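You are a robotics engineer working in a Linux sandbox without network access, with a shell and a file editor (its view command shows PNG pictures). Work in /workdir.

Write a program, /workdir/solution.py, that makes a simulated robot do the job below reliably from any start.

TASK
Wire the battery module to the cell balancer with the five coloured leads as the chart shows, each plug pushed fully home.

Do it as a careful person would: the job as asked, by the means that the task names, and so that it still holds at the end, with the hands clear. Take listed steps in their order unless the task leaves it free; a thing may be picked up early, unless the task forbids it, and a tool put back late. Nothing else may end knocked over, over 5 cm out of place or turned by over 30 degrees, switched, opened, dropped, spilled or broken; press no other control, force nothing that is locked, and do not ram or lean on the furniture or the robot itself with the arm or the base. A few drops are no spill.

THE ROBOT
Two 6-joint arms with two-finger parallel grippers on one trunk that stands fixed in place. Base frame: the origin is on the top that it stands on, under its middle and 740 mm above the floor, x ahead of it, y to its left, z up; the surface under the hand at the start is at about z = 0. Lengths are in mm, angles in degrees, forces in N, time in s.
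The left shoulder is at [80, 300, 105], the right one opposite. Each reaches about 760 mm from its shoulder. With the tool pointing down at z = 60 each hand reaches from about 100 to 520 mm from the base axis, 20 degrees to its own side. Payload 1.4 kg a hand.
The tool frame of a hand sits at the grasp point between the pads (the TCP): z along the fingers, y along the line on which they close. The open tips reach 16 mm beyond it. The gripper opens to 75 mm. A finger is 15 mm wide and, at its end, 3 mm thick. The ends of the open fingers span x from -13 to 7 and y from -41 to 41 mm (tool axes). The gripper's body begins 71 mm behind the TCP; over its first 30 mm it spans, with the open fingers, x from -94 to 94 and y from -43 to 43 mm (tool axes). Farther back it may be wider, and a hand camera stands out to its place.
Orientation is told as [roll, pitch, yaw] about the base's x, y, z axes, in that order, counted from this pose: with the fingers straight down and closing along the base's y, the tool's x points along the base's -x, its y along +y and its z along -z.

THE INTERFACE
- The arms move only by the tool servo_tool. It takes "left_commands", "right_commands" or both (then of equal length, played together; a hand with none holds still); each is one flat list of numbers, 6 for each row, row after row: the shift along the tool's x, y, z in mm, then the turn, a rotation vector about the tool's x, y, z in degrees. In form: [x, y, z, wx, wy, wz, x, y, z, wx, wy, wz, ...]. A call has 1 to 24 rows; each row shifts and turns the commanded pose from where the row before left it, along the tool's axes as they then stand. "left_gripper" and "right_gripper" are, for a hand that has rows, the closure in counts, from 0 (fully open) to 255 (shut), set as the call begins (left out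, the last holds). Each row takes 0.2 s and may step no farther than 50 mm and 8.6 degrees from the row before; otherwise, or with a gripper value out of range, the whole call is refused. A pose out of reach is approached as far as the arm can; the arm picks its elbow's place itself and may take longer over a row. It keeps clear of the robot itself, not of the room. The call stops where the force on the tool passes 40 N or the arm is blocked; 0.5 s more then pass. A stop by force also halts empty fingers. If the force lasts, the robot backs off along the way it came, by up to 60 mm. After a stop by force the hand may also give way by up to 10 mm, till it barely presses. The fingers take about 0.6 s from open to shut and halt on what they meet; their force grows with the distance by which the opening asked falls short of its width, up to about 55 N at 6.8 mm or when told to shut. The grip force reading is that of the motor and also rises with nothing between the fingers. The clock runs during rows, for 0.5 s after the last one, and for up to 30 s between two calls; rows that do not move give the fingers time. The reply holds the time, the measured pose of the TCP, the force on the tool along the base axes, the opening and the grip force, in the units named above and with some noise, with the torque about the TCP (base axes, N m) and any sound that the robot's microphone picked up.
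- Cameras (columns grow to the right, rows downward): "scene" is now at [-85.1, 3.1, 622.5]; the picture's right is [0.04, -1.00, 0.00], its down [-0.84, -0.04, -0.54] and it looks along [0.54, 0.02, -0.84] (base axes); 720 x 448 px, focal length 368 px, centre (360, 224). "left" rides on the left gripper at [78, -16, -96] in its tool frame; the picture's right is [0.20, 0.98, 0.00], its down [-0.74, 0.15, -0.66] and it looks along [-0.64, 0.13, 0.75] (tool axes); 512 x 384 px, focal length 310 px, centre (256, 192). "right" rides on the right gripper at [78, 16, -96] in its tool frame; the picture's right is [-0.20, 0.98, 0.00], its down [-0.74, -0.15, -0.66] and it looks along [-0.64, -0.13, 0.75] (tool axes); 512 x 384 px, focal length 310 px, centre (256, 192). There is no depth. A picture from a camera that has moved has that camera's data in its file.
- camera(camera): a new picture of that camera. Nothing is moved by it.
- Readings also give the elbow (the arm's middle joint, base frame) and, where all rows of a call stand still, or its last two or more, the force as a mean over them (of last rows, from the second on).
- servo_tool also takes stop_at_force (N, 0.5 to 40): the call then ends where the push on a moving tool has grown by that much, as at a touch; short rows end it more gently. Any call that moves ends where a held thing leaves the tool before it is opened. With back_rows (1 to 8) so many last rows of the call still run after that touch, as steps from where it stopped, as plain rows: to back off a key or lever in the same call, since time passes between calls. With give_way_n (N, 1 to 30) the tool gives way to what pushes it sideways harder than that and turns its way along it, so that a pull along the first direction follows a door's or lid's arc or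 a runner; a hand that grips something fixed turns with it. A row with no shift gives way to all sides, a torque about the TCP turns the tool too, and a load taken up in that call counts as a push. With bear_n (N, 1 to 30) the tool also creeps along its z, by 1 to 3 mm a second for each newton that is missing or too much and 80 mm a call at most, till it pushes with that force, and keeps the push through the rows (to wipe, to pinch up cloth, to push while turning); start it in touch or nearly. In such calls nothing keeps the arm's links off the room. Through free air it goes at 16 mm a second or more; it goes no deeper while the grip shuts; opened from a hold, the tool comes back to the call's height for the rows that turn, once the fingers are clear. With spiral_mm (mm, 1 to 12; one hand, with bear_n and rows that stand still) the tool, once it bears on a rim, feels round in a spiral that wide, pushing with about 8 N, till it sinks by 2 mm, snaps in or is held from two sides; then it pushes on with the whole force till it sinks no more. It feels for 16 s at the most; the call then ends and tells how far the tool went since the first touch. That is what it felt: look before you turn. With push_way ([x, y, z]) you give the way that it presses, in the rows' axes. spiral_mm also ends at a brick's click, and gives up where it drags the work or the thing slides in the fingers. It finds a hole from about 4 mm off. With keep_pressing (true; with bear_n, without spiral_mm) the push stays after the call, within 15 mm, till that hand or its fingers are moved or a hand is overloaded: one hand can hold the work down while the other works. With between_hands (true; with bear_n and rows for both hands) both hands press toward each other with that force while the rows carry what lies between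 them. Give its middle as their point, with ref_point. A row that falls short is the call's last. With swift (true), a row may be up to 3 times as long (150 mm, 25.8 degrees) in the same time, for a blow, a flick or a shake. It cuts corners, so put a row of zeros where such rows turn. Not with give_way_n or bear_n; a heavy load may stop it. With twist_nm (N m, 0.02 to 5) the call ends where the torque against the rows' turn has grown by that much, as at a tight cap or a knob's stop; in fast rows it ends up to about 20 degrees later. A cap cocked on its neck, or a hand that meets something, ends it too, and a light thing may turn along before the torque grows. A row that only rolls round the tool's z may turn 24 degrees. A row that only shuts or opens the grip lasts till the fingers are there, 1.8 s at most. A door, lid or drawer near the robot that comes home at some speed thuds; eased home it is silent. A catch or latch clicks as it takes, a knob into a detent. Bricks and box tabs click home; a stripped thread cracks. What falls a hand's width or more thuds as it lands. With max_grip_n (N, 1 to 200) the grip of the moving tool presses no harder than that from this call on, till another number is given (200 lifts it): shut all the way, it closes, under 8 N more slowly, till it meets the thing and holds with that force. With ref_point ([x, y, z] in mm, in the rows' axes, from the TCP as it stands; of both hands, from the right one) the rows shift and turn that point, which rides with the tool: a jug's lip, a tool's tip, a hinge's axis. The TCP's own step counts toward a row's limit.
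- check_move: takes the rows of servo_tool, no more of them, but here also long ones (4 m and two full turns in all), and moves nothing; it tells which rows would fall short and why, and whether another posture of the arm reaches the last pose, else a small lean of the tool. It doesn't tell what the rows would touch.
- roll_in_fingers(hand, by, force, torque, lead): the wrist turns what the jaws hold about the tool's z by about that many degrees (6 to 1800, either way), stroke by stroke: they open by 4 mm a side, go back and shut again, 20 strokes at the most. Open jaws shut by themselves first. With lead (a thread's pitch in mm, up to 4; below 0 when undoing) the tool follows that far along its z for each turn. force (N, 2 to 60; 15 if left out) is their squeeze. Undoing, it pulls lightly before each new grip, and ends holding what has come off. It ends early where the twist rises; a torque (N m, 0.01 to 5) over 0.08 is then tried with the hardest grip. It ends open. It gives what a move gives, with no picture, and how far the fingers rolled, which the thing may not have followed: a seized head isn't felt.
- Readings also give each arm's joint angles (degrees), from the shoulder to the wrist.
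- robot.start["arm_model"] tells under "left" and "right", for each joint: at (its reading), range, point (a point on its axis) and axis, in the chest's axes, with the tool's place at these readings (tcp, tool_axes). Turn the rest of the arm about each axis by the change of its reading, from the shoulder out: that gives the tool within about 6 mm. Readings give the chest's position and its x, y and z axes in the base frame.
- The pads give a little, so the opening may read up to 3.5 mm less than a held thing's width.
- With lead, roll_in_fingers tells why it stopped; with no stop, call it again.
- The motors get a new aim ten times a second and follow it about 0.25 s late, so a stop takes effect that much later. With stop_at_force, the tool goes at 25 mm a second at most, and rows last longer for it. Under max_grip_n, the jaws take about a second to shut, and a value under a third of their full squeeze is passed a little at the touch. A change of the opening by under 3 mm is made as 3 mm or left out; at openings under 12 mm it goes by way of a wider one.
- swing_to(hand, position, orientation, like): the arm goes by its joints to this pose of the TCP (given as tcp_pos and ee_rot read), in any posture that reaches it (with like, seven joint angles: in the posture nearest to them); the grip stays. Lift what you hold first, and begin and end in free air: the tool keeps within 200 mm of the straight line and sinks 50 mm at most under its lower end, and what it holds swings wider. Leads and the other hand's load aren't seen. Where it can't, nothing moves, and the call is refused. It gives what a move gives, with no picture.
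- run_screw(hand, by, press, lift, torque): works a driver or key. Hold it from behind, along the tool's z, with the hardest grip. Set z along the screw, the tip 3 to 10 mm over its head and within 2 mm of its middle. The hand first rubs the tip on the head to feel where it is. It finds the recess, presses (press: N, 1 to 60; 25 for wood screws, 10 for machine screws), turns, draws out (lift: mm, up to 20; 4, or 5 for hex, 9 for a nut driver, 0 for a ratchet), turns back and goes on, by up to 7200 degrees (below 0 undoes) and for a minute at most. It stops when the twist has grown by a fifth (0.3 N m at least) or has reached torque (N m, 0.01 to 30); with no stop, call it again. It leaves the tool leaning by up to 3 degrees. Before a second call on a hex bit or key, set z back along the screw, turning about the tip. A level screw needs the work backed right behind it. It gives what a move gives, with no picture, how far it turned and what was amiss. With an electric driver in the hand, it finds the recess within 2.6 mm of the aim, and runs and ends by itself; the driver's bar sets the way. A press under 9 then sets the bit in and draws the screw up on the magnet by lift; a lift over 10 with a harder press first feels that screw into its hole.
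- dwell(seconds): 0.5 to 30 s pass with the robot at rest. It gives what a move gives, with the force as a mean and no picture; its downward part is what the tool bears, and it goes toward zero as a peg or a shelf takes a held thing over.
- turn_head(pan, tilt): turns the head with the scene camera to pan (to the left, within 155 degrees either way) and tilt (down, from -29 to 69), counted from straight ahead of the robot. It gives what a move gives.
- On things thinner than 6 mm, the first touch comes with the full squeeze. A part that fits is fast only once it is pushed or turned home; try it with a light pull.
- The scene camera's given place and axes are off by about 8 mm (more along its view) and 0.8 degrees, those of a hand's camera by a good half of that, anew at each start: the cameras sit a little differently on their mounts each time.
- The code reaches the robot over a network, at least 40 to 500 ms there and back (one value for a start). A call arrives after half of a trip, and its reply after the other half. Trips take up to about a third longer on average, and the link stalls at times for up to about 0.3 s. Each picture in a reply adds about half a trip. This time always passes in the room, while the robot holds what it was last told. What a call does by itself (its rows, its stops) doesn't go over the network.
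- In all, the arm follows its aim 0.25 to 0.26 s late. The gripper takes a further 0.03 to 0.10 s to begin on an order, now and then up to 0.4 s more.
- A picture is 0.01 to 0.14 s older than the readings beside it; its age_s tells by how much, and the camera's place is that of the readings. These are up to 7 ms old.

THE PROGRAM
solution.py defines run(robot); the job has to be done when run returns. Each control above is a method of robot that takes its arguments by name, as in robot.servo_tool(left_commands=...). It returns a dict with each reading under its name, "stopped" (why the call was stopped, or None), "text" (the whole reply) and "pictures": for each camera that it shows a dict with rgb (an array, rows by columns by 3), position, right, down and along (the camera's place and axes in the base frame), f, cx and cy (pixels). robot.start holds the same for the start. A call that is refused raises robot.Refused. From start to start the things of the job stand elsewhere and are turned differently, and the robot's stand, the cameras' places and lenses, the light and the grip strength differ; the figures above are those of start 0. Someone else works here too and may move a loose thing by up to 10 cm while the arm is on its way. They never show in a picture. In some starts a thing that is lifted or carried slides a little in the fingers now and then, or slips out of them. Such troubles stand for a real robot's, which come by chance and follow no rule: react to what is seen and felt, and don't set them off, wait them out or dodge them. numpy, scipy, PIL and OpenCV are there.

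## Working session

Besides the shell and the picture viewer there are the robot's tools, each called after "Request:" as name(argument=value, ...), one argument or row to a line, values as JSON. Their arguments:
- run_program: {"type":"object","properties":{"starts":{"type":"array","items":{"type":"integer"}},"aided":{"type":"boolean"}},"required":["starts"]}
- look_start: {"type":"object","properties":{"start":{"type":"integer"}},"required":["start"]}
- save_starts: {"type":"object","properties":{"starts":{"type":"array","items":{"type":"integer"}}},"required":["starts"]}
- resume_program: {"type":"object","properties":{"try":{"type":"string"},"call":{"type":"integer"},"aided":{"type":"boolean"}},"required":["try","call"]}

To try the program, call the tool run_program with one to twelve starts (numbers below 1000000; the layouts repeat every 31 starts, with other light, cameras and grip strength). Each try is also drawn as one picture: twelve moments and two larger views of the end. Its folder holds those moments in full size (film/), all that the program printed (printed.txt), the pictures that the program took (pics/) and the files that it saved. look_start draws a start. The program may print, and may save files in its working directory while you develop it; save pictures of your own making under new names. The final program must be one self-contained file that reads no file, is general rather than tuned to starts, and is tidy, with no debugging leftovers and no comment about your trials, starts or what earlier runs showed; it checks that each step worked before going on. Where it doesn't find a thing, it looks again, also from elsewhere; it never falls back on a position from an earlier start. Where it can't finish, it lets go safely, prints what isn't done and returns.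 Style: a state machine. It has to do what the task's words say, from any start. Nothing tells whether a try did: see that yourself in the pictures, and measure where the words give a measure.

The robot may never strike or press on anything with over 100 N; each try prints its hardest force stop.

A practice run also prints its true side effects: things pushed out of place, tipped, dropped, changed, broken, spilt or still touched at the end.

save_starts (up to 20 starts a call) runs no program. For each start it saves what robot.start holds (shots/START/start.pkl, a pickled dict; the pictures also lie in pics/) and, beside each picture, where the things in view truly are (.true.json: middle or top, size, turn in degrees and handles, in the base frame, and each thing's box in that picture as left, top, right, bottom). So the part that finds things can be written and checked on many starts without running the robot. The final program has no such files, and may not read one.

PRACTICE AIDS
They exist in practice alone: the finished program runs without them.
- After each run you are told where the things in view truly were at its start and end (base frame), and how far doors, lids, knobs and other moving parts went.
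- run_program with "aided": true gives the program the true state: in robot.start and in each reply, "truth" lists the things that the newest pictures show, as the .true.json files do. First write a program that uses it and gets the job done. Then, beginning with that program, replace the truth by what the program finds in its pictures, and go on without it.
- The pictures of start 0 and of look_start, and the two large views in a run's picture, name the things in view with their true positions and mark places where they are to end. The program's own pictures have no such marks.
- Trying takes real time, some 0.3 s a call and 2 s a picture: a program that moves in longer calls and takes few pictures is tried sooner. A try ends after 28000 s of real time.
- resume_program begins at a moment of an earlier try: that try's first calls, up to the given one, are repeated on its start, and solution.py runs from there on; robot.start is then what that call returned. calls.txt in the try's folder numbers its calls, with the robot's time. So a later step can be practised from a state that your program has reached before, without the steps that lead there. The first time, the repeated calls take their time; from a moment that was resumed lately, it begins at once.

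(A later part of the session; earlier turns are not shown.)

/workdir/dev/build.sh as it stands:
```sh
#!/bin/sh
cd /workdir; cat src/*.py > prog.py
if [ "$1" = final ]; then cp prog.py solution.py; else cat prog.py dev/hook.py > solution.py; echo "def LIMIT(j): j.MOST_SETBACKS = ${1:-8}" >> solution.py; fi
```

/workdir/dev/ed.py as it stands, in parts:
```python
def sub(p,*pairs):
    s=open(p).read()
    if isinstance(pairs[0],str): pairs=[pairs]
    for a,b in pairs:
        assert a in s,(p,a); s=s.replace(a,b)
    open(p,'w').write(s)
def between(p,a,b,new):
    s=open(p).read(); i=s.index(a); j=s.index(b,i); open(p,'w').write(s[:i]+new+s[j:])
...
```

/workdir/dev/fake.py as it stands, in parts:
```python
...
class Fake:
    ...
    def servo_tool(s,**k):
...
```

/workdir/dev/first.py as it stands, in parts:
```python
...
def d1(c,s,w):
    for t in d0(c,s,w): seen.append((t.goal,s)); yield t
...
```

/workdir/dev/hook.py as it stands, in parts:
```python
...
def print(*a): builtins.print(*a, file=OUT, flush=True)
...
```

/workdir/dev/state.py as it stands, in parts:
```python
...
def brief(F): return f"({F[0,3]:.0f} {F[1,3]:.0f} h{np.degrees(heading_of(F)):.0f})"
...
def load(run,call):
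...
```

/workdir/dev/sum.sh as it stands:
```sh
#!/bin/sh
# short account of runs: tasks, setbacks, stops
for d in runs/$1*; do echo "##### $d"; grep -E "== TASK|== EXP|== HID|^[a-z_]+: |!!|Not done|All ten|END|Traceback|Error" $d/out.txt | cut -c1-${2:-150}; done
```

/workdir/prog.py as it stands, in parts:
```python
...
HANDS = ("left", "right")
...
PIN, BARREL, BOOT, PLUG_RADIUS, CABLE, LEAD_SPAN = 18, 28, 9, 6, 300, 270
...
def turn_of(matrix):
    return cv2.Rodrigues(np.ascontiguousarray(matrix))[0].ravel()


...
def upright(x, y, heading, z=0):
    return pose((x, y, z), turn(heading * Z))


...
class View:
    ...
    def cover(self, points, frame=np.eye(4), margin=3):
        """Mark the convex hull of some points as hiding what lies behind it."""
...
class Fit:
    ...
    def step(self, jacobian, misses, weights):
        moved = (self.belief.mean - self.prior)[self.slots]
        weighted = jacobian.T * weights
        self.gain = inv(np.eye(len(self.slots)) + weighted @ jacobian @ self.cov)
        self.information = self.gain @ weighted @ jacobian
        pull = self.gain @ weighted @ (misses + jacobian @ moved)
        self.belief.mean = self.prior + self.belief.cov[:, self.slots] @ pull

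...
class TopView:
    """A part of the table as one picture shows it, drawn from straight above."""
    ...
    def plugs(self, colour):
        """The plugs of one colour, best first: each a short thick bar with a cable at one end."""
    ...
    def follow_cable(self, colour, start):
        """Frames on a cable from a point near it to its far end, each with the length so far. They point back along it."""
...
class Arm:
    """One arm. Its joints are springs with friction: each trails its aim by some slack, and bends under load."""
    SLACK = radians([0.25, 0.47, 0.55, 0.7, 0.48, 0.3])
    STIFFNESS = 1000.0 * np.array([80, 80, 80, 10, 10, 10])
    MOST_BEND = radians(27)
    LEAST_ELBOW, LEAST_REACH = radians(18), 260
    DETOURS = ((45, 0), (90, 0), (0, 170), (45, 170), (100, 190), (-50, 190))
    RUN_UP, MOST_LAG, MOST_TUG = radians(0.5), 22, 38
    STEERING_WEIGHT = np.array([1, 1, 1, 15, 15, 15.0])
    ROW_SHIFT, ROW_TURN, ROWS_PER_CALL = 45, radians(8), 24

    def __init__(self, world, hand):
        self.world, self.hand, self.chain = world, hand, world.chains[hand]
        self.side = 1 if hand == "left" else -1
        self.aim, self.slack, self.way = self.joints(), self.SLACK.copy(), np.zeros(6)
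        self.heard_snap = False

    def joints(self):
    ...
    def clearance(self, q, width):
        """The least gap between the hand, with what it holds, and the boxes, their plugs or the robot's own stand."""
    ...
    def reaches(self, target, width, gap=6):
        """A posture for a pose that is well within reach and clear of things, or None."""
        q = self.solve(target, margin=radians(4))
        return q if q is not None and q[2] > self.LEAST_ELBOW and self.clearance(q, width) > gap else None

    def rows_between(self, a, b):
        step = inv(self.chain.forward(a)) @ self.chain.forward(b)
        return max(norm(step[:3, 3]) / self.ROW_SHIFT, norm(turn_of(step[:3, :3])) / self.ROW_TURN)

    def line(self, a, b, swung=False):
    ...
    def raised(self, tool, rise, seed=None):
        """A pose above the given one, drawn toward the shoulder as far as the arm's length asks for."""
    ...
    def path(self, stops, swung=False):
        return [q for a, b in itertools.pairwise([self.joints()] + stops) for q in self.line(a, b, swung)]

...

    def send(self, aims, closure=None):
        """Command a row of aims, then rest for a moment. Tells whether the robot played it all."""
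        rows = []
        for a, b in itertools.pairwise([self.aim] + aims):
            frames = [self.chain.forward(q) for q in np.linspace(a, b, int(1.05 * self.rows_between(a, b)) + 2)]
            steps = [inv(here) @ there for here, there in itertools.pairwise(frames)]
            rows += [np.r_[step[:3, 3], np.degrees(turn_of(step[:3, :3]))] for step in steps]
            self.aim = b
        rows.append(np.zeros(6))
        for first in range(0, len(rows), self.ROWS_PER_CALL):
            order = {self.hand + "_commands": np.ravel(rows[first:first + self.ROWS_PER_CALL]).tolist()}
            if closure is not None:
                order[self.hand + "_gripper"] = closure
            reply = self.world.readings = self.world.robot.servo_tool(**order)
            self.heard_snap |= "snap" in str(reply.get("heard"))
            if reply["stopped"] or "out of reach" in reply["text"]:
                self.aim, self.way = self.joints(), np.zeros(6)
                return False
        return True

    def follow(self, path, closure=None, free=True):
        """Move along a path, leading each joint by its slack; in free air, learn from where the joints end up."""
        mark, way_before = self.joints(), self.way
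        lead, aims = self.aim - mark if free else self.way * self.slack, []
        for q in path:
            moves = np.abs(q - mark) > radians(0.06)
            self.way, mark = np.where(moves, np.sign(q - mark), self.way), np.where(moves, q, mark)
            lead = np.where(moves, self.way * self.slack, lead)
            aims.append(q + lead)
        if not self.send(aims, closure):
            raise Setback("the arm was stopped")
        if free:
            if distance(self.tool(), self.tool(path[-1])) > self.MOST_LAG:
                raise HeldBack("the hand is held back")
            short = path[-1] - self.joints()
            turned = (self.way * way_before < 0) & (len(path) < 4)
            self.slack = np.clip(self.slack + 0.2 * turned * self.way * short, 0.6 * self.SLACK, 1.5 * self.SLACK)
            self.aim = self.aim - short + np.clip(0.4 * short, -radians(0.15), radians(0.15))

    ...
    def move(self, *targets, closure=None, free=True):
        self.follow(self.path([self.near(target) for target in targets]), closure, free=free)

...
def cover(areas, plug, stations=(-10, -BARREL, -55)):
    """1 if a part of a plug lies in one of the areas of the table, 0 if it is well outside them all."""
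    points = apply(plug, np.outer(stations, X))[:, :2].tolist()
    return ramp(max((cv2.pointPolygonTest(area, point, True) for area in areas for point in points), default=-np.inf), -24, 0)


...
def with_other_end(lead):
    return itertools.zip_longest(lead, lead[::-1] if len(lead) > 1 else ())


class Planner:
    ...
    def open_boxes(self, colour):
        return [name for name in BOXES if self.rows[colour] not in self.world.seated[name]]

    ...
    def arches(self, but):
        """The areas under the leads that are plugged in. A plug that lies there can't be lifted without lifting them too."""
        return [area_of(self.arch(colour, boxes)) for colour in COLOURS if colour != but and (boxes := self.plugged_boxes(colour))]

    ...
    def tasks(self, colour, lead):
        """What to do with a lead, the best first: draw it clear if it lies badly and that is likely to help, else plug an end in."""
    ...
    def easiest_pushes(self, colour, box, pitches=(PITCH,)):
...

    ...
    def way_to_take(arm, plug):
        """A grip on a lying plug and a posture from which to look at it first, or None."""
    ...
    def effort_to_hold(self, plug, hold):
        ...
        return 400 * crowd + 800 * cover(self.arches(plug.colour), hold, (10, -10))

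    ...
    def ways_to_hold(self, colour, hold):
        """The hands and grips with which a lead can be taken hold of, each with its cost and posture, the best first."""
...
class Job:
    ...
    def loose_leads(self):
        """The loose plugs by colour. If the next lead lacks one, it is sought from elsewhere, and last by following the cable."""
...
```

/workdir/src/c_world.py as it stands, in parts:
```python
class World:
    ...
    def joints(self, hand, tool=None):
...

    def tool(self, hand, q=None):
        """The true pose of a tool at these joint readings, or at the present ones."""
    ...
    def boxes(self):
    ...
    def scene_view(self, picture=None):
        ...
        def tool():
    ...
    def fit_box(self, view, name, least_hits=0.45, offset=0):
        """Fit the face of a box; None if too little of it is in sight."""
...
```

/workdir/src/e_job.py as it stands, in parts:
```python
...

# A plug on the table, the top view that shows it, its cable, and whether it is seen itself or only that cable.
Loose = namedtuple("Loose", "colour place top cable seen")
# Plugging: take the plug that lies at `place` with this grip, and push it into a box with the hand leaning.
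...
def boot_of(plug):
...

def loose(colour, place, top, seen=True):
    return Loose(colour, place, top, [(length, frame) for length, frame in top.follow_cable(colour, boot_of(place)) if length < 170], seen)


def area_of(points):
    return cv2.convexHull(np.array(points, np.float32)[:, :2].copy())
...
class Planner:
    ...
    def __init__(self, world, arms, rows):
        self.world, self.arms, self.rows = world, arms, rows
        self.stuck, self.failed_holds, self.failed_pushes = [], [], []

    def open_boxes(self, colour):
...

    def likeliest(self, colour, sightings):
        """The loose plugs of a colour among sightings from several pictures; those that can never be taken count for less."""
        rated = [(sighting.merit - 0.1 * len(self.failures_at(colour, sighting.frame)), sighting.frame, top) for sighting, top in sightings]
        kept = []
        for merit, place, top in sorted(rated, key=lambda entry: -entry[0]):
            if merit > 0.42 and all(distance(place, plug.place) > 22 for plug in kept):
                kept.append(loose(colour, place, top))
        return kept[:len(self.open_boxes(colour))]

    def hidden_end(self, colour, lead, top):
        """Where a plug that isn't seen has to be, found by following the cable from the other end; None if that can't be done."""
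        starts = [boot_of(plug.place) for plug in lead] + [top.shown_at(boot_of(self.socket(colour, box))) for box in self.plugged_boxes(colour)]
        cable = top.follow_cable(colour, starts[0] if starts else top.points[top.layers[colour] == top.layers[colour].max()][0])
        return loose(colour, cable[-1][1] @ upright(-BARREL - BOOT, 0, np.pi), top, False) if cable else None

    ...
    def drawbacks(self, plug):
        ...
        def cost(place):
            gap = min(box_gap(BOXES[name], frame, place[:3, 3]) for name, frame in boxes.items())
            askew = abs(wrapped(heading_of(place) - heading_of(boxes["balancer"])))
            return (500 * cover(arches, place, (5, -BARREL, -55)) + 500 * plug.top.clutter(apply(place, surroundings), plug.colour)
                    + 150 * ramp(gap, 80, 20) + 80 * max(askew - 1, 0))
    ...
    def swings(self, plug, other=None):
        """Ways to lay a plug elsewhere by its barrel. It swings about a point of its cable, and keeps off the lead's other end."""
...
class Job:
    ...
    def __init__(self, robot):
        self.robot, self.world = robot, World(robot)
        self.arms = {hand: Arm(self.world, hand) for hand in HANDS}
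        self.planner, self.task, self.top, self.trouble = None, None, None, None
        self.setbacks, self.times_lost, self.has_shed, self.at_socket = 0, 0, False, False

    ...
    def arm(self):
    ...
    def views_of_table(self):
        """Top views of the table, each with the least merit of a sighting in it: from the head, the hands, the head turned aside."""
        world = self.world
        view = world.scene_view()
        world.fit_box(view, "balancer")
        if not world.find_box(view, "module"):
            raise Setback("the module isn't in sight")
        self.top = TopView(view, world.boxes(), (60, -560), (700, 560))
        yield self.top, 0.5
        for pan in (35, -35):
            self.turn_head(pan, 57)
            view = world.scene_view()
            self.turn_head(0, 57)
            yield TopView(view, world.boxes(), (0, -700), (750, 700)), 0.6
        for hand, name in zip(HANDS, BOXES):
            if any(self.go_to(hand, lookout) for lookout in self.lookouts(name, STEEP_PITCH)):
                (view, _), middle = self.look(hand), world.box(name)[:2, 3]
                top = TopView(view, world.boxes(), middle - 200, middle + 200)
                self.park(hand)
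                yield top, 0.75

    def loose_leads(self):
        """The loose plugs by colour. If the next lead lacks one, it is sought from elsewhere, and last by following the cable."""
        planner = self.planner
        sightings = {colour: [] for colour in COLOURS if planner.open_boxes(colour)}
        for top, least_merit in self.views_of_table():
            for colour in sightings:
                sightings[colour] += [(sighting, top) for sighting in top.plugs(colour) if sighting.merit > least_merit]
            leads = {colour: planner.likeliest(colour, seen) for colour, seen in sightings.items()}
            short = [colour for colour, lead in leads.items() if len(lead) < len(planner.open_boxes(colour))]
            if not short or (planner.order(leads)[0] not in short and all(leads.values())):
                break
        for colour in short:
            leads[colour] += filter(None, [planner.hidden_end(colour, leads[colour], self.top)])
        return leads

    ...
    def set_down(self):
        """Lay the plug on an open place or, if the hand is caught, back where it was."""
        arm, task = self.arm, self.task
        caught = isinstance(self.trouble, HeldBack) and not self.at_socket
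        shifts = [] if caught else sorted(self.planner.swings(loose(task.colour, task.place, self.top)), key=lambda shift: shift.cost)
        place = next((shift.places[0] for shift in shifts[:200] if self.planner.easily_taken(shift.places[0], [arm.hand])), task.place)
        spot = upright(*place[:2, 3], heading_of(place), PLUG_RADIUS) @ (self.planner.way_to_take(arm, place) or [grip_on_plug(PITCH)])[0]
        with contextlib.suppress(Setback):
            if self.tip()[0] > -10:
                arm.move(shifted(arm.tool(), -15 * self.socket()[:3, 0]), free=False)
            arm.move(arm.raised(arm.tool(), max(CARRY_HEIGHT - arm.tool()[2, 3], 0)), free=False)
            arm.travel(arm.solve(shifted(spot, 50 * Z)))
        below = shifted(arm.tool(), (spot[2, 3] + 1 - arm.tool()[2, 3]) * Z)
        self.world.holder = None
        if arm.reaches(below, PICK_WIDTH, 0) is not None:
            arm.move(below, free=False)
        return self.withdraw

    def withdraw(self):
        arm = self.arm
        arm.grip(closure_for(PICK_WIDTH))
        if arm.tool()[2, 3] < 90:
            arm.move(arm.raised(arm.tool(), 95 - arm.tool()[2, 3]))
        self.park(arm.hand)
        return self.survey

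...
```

```bash
cd /workdir && cat > tmp/e5.py <<'EOF'
import sys; sys.path.insert(0,'dev')
from ed import *
between(D,'''    def send(self, aims, closure=None):''','''    def follow(self, path''','''    def send(self, aims, closure=None):
        """Command a row of aims, then rest for a moment. Tells whether the robot played it all."""
        stops = [q for a, b in itertools.pairwise([self.aim] + aims) for q in np.linspace(a, b, int(1.05 * self.rows_between(a, b)) + 2)[1:]]
        stops.append(stops[-1])
        for first in range(0, len(stops), self.ROWS_PER_CALL):
            batch = stops[first:first + self.ROWS_PER_CALL]
            steps = [inv(here) @ there for here, there in itertools.pairwise(map(self.chain.forward, [self.aim] + batch))]
            order = {self.hand + "_commands": np.ravel([(step[:3, 3], np.degrees(turn_of(step[:3, :3]))) for step in steps]).tolist()}
            if closure is not None:
                order[self.hand + "_gripper"] = closure
            reply = self.world.readings = self.world.robot.servo_tool(**order)
            self.aim = batch[-1]
            self.heard_snap |= "snap" in str(reply.get("heard"))
            if reply["stopped"] or "out of reach" in reply["text"]:
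                self.aim, self.way = self.joints(), np.zeros(6)
                return False
        return True

''')
sub(D,
('''        return max(norm(step[:3, 3]) / self.ROW_SHIFT, norm(turn_of(step[:3, :3])) / self.ROW_TURN)
''','''        return max(norm(step[:3, 3]) / self.ROW_SHIFT, norm(turn_of(step[:3, :3])) / self.ROW_TURN, np.abs(b - a).max() / self.ROW_SWING)
'''),
('''    ROW_SHIFT, ROW_TURN, ROWS_PER_CALL = 45, radians(8), 24''','''    ROW_SHIFT, ROW_TURN, ROW_SWING, ROWS_PER_CALL = 45, radians(8), radians(9), 24'''),
('''    LEAST_ELBOW, LEAST_REACH = radians(18), 260''','''    LEAST_ELBOW, MOST_SHOULDER, LEAST_REACH = radians(18), radians(88), 260'''),
('''        return q if q is not None and q[2] > self.LEAST_ELBOW and self.clearance(q, width) > gap else None
''','''        at_ease = q is not None and q[2] > self.LEAST_ELBOW and abs(q[0]) < self.MOST_SHOULDER
        return q if at_ease and self.clearance(q, width) > gap else None
'''),
)
EOF
python3 tmp/e5.py && sh dev/build.sh 14; cat dev/ed.py | head -20
cat > tmp/d1.py <<'EOF'
import sys; sys.path.insert(0,'dev')
from state import *
run=sys.argv[1]; call=int(sys.argv[2]); j=load(run,call); w=j.world; P=j.planner
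v=w.scene_view(); w.fit_box(v,'balancer'); w.fit_box(v,'module'); j.top=top=TopView(v,w.boxes(),(60,-560),(700,560)); j.views_of_table=lambda: [(top,.5)]
leads=j.loose_leads(); print({c:[(brief(p.place),p.seen) for p in l] for c,l in leads.items()}, P.order(leads))
c=sys.argv[3]; lead=leads[c]
print('push',{b:{h:np.round(x,1) for h,x in P.easiest_pushes(c,b).items()} for b in P.open_boxes(c)})
for plug,other in with_other_end(lead):
    print(brief(plug.place),'cover',cover(P.arches(c),plug.place),[(round(l),brief(F),round(P.effort_to_hold(plug,F)),len(P.ways_to_hold(c,F))) for l,F in plug.cable[::2]])
t=next(filter(None,P.tasks(c,lead)),None); print(type(t).__name__,t and (t.cost,brief(t.place),t.hand),isinstance(t,Drawing) and brief(t.goal))
for h in HANDS:
  print(h)
  for x in range(400,90,-30): print(x,' '.join(''.join('#' if P.way_to_take(j.arms[h],upright(x,y,radians(a),6)) else '.' for a in (45,0,-45,-90)) for y in range(300,-200,-40)))
EOF
python3 tmp/d1.py 024_start91 143 white
```

```text
def sub(p,*pairs):
    s=open(p).read()
    if isinstance(pairs[0],str): pairs=[pairs]
    for a,b in pairs:
        assert a in s,(p,a); s=s.replace(a,b)
    open(p,'w').write(s)
def between(p,a,b,new):
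    s=open(p).read(); i=s.index(a); j=s.index(b,i); open(p,'w').write(s[:i]+new+s[j:])
A,B,C,D,J=('src/'+n+'.py' for n in ('a_geometry','b_sight','c_world','d_motion','e_job'))
seated 4 setbacks 18
{'white': [('(317 35 h-38)', True), ('(305 -45 h-42)', False)], 'yellow': [('(539 250 h-60)', True), ('(601 284 h-60)', True)], 'blue': [('(212 -142 h-45)', True), ('(260 -90 h-45)', True)]} ('white', 'yellow', 'blue')
push {'module': {'left': array([66.2, -0.7,  0.8]), 'right': array([44.5,  0.5,  0.8])}, 'balancer': {'left': array([74.2, -0.7,  0.8])}}
(317 35 h-38) cover 1.0 [(0, '(288 57 h-35)', 866, 15), (30, '(265 75 h-43)', 672, 15), (59, '(244 96 h-44)', 0, 15), (97, '(217 122 h-33)', 0, 19), (136, '(180 128 h22)', 0, 13)]
(305 -45 h-42) cover 1.0 [(0, '(277 -20 h-44)', 970, 4), (33, '(250 -2 h-31)', 922, 10), (70, '(218 17 h-26)', 125, 14), (105, '(186 31 h-26)', 0, 12), (145, '(154 55 h-50)', 0, 17)]
Drawing (np.float64(146.85520186141542), '(154 55 h-50)', 'left') (76 133 h-55)
left
400 ###. ###. ###. #### #### .### .### .... .... .... .... .... ....
370 ###. ###. ###. #### .### .### .### .#.. .... .... .... .... ....
340 ###. ###. ###. .##. .### .### .### .### ..#. .... .... .... ....
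310 #.#. #.#. .##. .##. .### .### .### .### .### ..#. .... .... ....
280 #.#. ..#. .... .#.. .### .### .### .### .### ..## .... .... ..#.
250 .... .... .... .#.. .#.# .#.# ...# ..## ..## .### .### .##. ..#.
220 .... .... .... .#.. .#.# .#.# ...# ..## ..## ..## .### ..## ..##
190 .... .... .... .... ...# ...# ...# ..## ..## ...# ...# ...# ...#
160 .... .... .... .... .... .... ...# ..## ..## ...# ...# ...# ...#
130 .... .... .... .... .... .... .... .... ...# ...# ...# ...# ...#
100 .... .... .... .... .... .... .... .... ...# ...# ...# .... ....
right
400 .... #... #... ##.. ##.. ##.. .#.. .... .... .... .... .... ....
370 #... #... #... ##.. ##.. ##.. ##.. .#.. .... .... .... .... ....
340 #... #... #... ##.. ##.. ##.. ##.. ##.. ..#. .... .... .... ....
310 #... #... #... ##.. ##.. ##.. ##.. ##.. .#.. ..#. .... .... ##..
280 #... #... #... #... ##.. ##.. ##.. ##.. ##.. .... .... #... .##.
250 .... #... #... #... ##.. ##.. ##.. #... #... .... .#.. .#.. .##.
220 .... #... #... #... #... ##.. #... #... #... .... .#.. .#.. .#..
190 .... #... #... .... .... .... .... #... #... .... .#.. .#.. ....
160 .... .... .... .... .... .... .... .... #... .... .... .... ....
130 .... .... .... .... .... .... .... .... .... .... .... .... ....
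100 .... .... .... .... .... .... .... .... .... .... .... .... ....
```

```bash
cd /workdir && cat > tmp/e6.py <<'EOF'
import sys; sys.path.insert(0,'dev')
from ed import *
sub(J,
('''# A plug on the table, the top view that shows it, its cable, and whether it is seen itself or only that cable.
Loose = namedtuple("Loose", "colour place top cable seen")''','''# A plug on the table, its cable, and whether it is seen itself or only that cable.
Loose = namedtuple("Loose", "colour place cable seen")'''),
('''def loose(colour, place, top, seen=True):
    return Loose(colour, place, top, [(length, frame) for length, frame in top.follow_cable(colour, boot_of(place)) if length < 170], seen)


''',''),
('''        self.stuck, self.failed_holds, self.failed_pushes = [], [], []
''','''        self.top, self.stuck, self.failed_holds, self.failed_pushes = None, [], [], []
'''),
('''    def likeliest(self, colour, sightings):''','''    def loose(self, colour, place, seen=True):
        return Loose(colour, place, [(length, frame) for length, frame in self.top.follow_cable(colour, boot_of(place)) if length < 170], seen)

    def likeliest(self, colour, sightings):'''),
('''sighting.frame)), sighting.frame, top) for sighting, top in sightings]''','''sighting.frame)), sighting.frame) for sighting in sightings]'''),
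('''        for merit, place, top in sorted(rated''','''        for merit, place in sorted(rated'''),
('''kept.append(loose(colour, place, top))''','''kept.append(self.loose(colour, place))'''),
('''    def hidden_end(self, colour, lead, top):''','''    def hidden_end(self, colour, lead):'''),
('''        starts = [boot_of(plug.place) for plug in lead] + [top''','''        top = self.top
        starts = [boot_of(plug.place) for plug in lead] + [top'''),
('''return loose(colour, cable[-1][1] @ upright(-BARREL - BOOT, 0, np.pi), top, False)''','''return self.loose(colour, cable[-1][1] @ upright(-BARREL - BOOT, 0, np.pi), False)'''),
('plug.top.clutter','self.top.clutter'),
('''        self.planner, self.task, self.top, self.trouble = None, None, None, None''','''        self.planner, self.task, self.trouble = None, None, None'''),
('''        self.top = TopView(view, world.boxes(), (60, -560), (700, 560))
        yield self.top, 0.5''','''        self.planner.top = TopView(view, world.boxes(), (60, -560), (700, 560))
        yield self.planner.top, 0.5'''),
('''[(sighting, top) for sighting in top.plugs(colour)''','''[sighting for sighting in top.plugs(colour)'''),
('''planner.hidden_end(colour, leads[colour], self.top)''','''planner.hidden_end(colour, leads[colour])'''),
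('''self.planner.swings(loose(task.colour, task.place, self.top))''','''self.planner.swings(self.planner.loose(task.colour, task.place))'''),
('''        if arm.tool()[2, 3] < 90:
            arm.move(arm.raised(arm.tool(), 95 - arm.tool()[2, 3]))
''','''        if arm.tool()[2, 3] < 90:
            with contextlib.suppress(Setback):
                arm.move(arm.raised(arm.tool(), 95 - arm.tool()[2, 3]))
'''),
)
for f in ('dev/first.py','tmp/d1.py'): sub(f,('j.top=top=','P.top=top='))
EOF
python3 tmp/e6.py && grep -n "self\.top\b" src/e_job.py | cut -c1-90; sh dev/build.sh 14; python3 dev/first.py 29 28 21 2>&1 | tail -4; for s in 82 87 88 89 90 92 81; do sh dev/sum.sh 024_start$s 120 | grep -E "###|Draw|^[a-z_]+: |!!|Press" | grep -v gaps | sed -E 's/  == TASK //; s/cover //; s/ cost / c/; s/the force on the tool passed its limit at//; s/\(the readings.*//' ; done
```

```text
83:        self.top, self.stuck, self.failed_holds, self.failed_pushes = None, [], [], []
108:        return Loose(colour, place, [(length, frame) for length, frame in self.top.fol
121:        top = self.top
234:            return (500 * cover(arches, place, (5, -BARREL, -55)) + 500 * self.top.clu
239:        crowd = self.top.clutter(apply(hold, grid(range(-12, 13, 4), (-18, -14, -10, 1
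275:                cost = effort + 0.5 * way + 200 * crowded + 100 * cramped + 400 * self
29 red:lm bla:lm whi:[tow l 101 2s] yel:lm blu:[tow r 95 1s] 
28 red:rb bla:lm whi:[tow r 663 12s] yel:lm blu:rb 
21 red:lm bla:lm whi:[tow l 122 2s] yel:lm blu:rb 
##### runs/024_start82
Drawi white 0.0 (136 -116 6 h-72) left DRAW to (136 114 6 h-124) c136
##### runs/024_start87
Drawi white 0.0 (196 -74 6 h-58) right DRAW to (101 -129 6 h-27) c118
enter: the plug has slipped in the fingers
Drawi white 0.0 (206 -24 6 h2) right DRAW to (121 123 6 h-5) c113
Press white 1.0 (419 157 40 h-4) right module lean 0 c0
Drawi blue 0.0 (324 -206 6 h64) right DRAW to (246 -283 6 h92) c78
##### runs/024_start88
Drawi black 0.0 (189 31 6 h49) right DRAW to (134 127 6 h7) c75
Drawi black 0.0 (140 46 6 h88) left DRAW to (120 123 6 h59) c63
##### runs/024_start89
Press white 1.0 (426 -97 40 h0) left balancer lean 0 c0
Drawi blue 0.0 (209 -143 6 h41) left DRAW to (152 -86 6 h33) c50
Press yellow 1.0 (426 -131 40 h0) left balancer lean 0 c0
##### runs/024_start90
Drawi white 0.0 (213 -326 6 h25) right DRAW to (249 -461 6 h71) c536
Press white 1.0 (424 -191 40 h2) left balancer lean -15 c10
##### runs/024_start92
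Drawi red 0.0 (238 -68 6 h-16) left DRAW to (97 73 6 h-48) c269
Drawi red 0.0 (237 96 6 h-45) right DRAW to (116 26 6 h-2) c319
Drawi white 0.0 (145 -22 6 h-61) left DRAW to (215 18 6 h-114) c174
##### runs/024_start81
Drawi white 0.0 (210 -52 6 h-6) left DRAW to (174 83 6 h-33) c83
```

```bash
cd /workdir && ls && wc -l src/*.py solution.py prog.py && cat dev/build.sh && cat dev/sum.sh && cat dev/hook.py
```

```text
dev
pics
prog.py
runs
shots
solution.py
src
start0
tmp
tools_m.py
   238 src/a_geometry.py
   413 src/b_sight.py
   223 src/c_world.py
   260 src/d_motion.py
   766 src/e_job.py
  2017 solution.py
  1900 prog.py
  5817 total
#!/bin/sh
cd /workdir; cat src/*.py > prog.py
if [ "$1" = final ]; then cp prog.py solution.py; else cat prog.py dev/hook.py > solution.py; echo "def LIMIT(j): j.MOST_SETBACKS = ${1:-8}" >> solution.py; fi
#!/bin/sh
# short account of runs: tasks, setbacks, stops
for d in runs/$1*; do echo "##### $d"; grep -E "== TASK|== EXP|== HID|^[a-z_]+: |!!|Not done|All ten|END|Traceback|Error" $d/out.txt | cut -c1-${2:-150}; done


# ================= dev hook =================
import builtins, pickle, time, traceback, os
np.set_printoptions(suppress=True, linewidth=200, precision=1)
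OUT = open(os.environ.get('OUTF', 'out.txt'), 'w')
def print(*a): builtins.print(*a, file=OUT, flush=True)
def packed(r): return dict(r, pictures={c: dict(p, rgb=cv2.imencode('.png', np.asarray(p['rgb']))[1]) for c, p in (r.get('pictures') or {}).items()})
class Rec:
    def __init__(s, robot):
        s.r, s.start, s.Refused, s.log, s.truth = robot, robot.start, robot.Refused, [('start', {}, robot.start)], robot.start.get('truth')
        s.module, s.old = None, []
        if 'RESUME' in globals():
            def dec(r): return dict(r, pictures={c: dict(p, rgb=cv2.imdecode(p['rgb'], 1)) for c, p in r['pictures'].items()})
            s.old = [(n, k, dec(r)) for n, k, r in pickle.load(open(f'/workdir/runs/{RESUME[0]}/log.pkl', 'rb'))[:RESUME[1] + 1]]
            s.start = s.old[0][2]; s.log = [s.old[0]]; s.truth = s.start.get('truth')
    def __getattr__(s, name):
        def call(**k):
            i = len(s.log); assert i >= len(s.old) or s.old[i][0] == name, f'diverged at {i}'
            r = s.old[i][2] if i < len(s.old) else getattr(s.r, name)(**k); s.log.append((name, k, packed(r))); s.truth = r.get('truth') or s.truth
            for t in s.truth or []:
                if 'module' in t['name']:
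                    m = (*t['centre'][:2], t['yaw'])
                    if s.module and m != s.module: print('      !! module moved', s.module, m) if norm(np.subtract(m, s.module)) > 2.5 else None
                    s.module = m
            if r.get('stopped'): print('      !! stop', r['stopped'][:110])
            if 'out of reach' in r['text']: print('      !!', [l for l in r['text'].splitlines() if 'out of reach' in l][0][40:200])
            if r.get('heard'): print('      heard', r['heard'])
            return r
        return call
    def save(s):
        out = [(n, k, r if i else packed(r)) for i, (n, k, r) in enumerate(s.log)]
        pickle.dump(out, open('log.pkl', 'wb')); pickle.dump(REC, open('rec.pkl', 'wb'))
JOB = None; REC = []; STATE = ['']; BAL = []
def brief(F): return f"({F[0,3]:.0f} {F[1,3]:.0f} {F[2,3]:.0f} h{np.degrees(heading_of(F)):.0f})"
def true_box(name):
    if name == 'module':
        m = JOB.robot.module
        return m and upright(m[0], m[1], radians(m[2] + 90)) @ pose(-67.5 * X)
    if not BAL:
        b = JOB.world.belief['balancer']
        BAL.append(upright(min((419.5, 369.5), key=lambda v: abs(v - b[0])), round((b[1] + 38) / 50) * 50 - 38, 0) if abs(b[2]) < .2 else JOB.world.box('balancer'))
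    return BAL[0]
def true_plug(colour, near):
    T = [t for t in (JOB.robot.truth or []) if t['name'] == colour + ' banana plug']
    if not T: return None
    t = min(T, key=lambda t: norm(np.array(t['centre']) - near[:3, 3]))
    return upright(*t['centre'][:2], radians(t['yaw'] + 90), t['centre'][2]) @ pose(rotation=turn(radians(90 - t['tilt']) * Y)) @ pose((9.5, 0, 0))
def note(kind, **more):
    j = JOB; w = j.world
    if not isinstance(j.task, (Plugging, Pressing)): return ''
    F = j.arm.tool() @ w.plug() if w.holder else w.plug()
    S = j.socket(); bel = inv(S) @ F; G = true_plug(j.task.colour, F); B = true_box(j.task.box) if G is not None else None
    tru = None if B is None else inv(B @ socket_in_box(j.planner.rows[j.task.colour])) @ G
    REC.append(dict(kind=kind, state=STATE[0], call=len(j.robot.log) - 1, hand=j.task.hand, colour=j.task.colour, box=j.task.box, lean=j.task.lean, q=j.arm.joints(), aim=j.arm.aim.copy(),
                    way=j.arm.way.copy(), off=w.belief[j.task.hand + ' joints'].copy(), plug=w.plug(), bel=bel, tru=tru, held=bool(w.holder), **more))
    tip = apply(bel, PIN * X)
    if tru is None: return f"tip {tip}"
    if not w.holder: return f"err {(inv(tru) @ bel)[:3, 3]} {np.degrees(heading_of(inv(tru) @ bel)):.1f}"
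    return f"tip {tip} true {apply(tru, PIN * X)} p{np.degrees(-tru[2, 0]):.0f} h{np.degrees(heading_of(tru)):.0f}"
def wrap(cls, name, after):
    f = getattr(cls, name)
    def g(s, *a, **k):
        r = f(s, *a, **k); after(s, r, *a, **k); return r
    g.__name__ = name; setattr(cls, name, g)
def state(name):
    f = getattr(Job, name)
    def g(s):
        print(f"[{len(s.robot.log)-1}] t={s.world.readings['time']} {name}"); STATE[0] = name
        r = f(s)
        if name == 'survey' and s.task:
            t = s.task; print('  == TASK', type(t).__name__[:5], t.colour, f'cover {cover(s.planner.arches(t.colour), t.place):.1f}', brief(t.place), t.hand, *((t.box, 'lean', round(np.degrees(t.lean))) if not isinstance(t, Drawing) else ('DRAW to', brief(t.goal))), 'cost', round(t.cost))
        if name == 'survey' and isinstance(s.task, Drawing): print('  == EXPECT', *[brief(p) for G, sh in SHIFTS if G is s.task.goal for p in sh.places][:2], np.degrees([turn_of(g[:3, :3] @ tool_attitude(0).T) for g in s.task.grips]).round().tolist()); SHIFTS.clear()
        if name in ('approach', 'grasp', 'carry', 'push_home'): print('    ', note(name), 'w', s.arm.width(), s.world.belief['plug'][:3], np.degrees(s.world.belief['plug'][4:]))
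        if name == 'calibrate_hands': true_box('balancer'); print('    ', *[brief(b) for b in s.world.boxes().values()], *[np.degrees(s.world.belief[h + ' joints']) for h in HANDS], *[s.world.belief[h + ' eye'][:3] for h in HANDS])
        return r
    g.__name__ = name; setattr(Job, name, g)
for n in 'clear_view study_bench calibrate_hands survey approach grasp lift shed carry enter push_home let_go recover set_down inspect draw_clear withdraw regrip give_up'.split():
    if hasattr(Job, n): state(n)
SHIFTS = []; _df = Planner.drawings_for
def drawings_for(c, s, w):
    for t in _df(c, s, w): SHIFTS.append((t.goal, s)); yield t
Planner.drawings_for = staticmethod(drawings_for)
FITS = []
_fit = Fit.run
def fit_run(s, least, *a):
    F0 = inv(s.view.camera()) @ s.frame(); r = _fit(s, least, *a); d = inv(F0) @ inv(s.view.camera()) @ s.frame()
    what = [n for n, sl in s.belief.slots.items() if sl[0] in s.slots and n not in s.view.blocks] or ['fingers']
    print(f"      fit[{len(JOB.robot.log)-1}] {what[0]} n={len(s.outline.points)} hits={s.hits:.2f} {'ok' if r else 'REJ'} d={d[:3,3]} {np.degrees(turn_of(d[:3,:3]))}")
    if os.environ.get('FITS'): FITS.append((len(JOB.robot.log) - 1, what[0], s.view.project(s.outline.points, s.frame()), r, s.view))
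    return r
Fit.run = fit_run
MOVES = []
def after_follow(s, r, path, closure=None, free=True):
    e = s.tool()[:3, 3] - s.tool(path[-1])[:3, 3]
    print(f"      move n={len(path)} at {s.tool()[:3,3]} err {e}", note('move', goal=path[-1], free=free) if STATE[0] == 'enter' else '')
wrap(Arm, 'follow', after_follow)
wrap(Job, 'push', lambda s, r, d, f, *a: print(f"      push {f} {note('push', force=f)} F {s.world.readings[s.task.hand+'_contact_force']} bend {np.degrees(s.arm.aim-s.arm.joints())[3:5]}"))
wrap(Job, 'look_at_socket', lambda s, r: print('      looked', note('look')))
wrap(Arm, 'creep', lambda s, r, p, *T: print('      creep err', apply(s.tool(), p) - apply(T[-1], p), note('creep') if STATE[0] == 'enter' else ''))
wrap(World, 'fit_loose_plug', lambda s, r, v, *a: print('      lying', note('lying')))
wrap(Job, 'feel_hole', lambda s, r, a: print('    feel', a, r, note('feel', result=r)))
wrap(Job, 'gaps_in', lambda s, r, b: print('gaps:', b, ' '.join(f'{c[:3]}{np.array(g)}' for c, g in r.items())))
wrap(Planner, 'order', lambda s, r, l: print('      order', *r))
wrap(Planner, 'hidden_end', lambda s, r, c, *a: print('  == HIDDEN', c, r and brief(r.place)))
wrap(TopView, 'plugs', lambda s, r, c: print('      plugs', c, ' '.join(f"{x.merit:.2f}{brief(x.frame)}" for x in r)))
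def run(robot):
    global JOB
    rec = Rec(robot); JOB = Job(rec); t0 = time.process_time()
    if 'LIMIT' in globals(): LIMIT(JOB)
    try: JOB.run()
    except Exception: print(traceback.format_exc())
    finally:
        print('END t', JOB.world.readings['time'], 'cpu', round(time.process_time() - t0), 'setbacks', JOB.setbacks)
        builtins.print('seated', sum(map(len, JOB.world.seated.values())), 'setbacks', JOB.setbacks)
        if not os.environ.get('OUTF'): rec.save()
```

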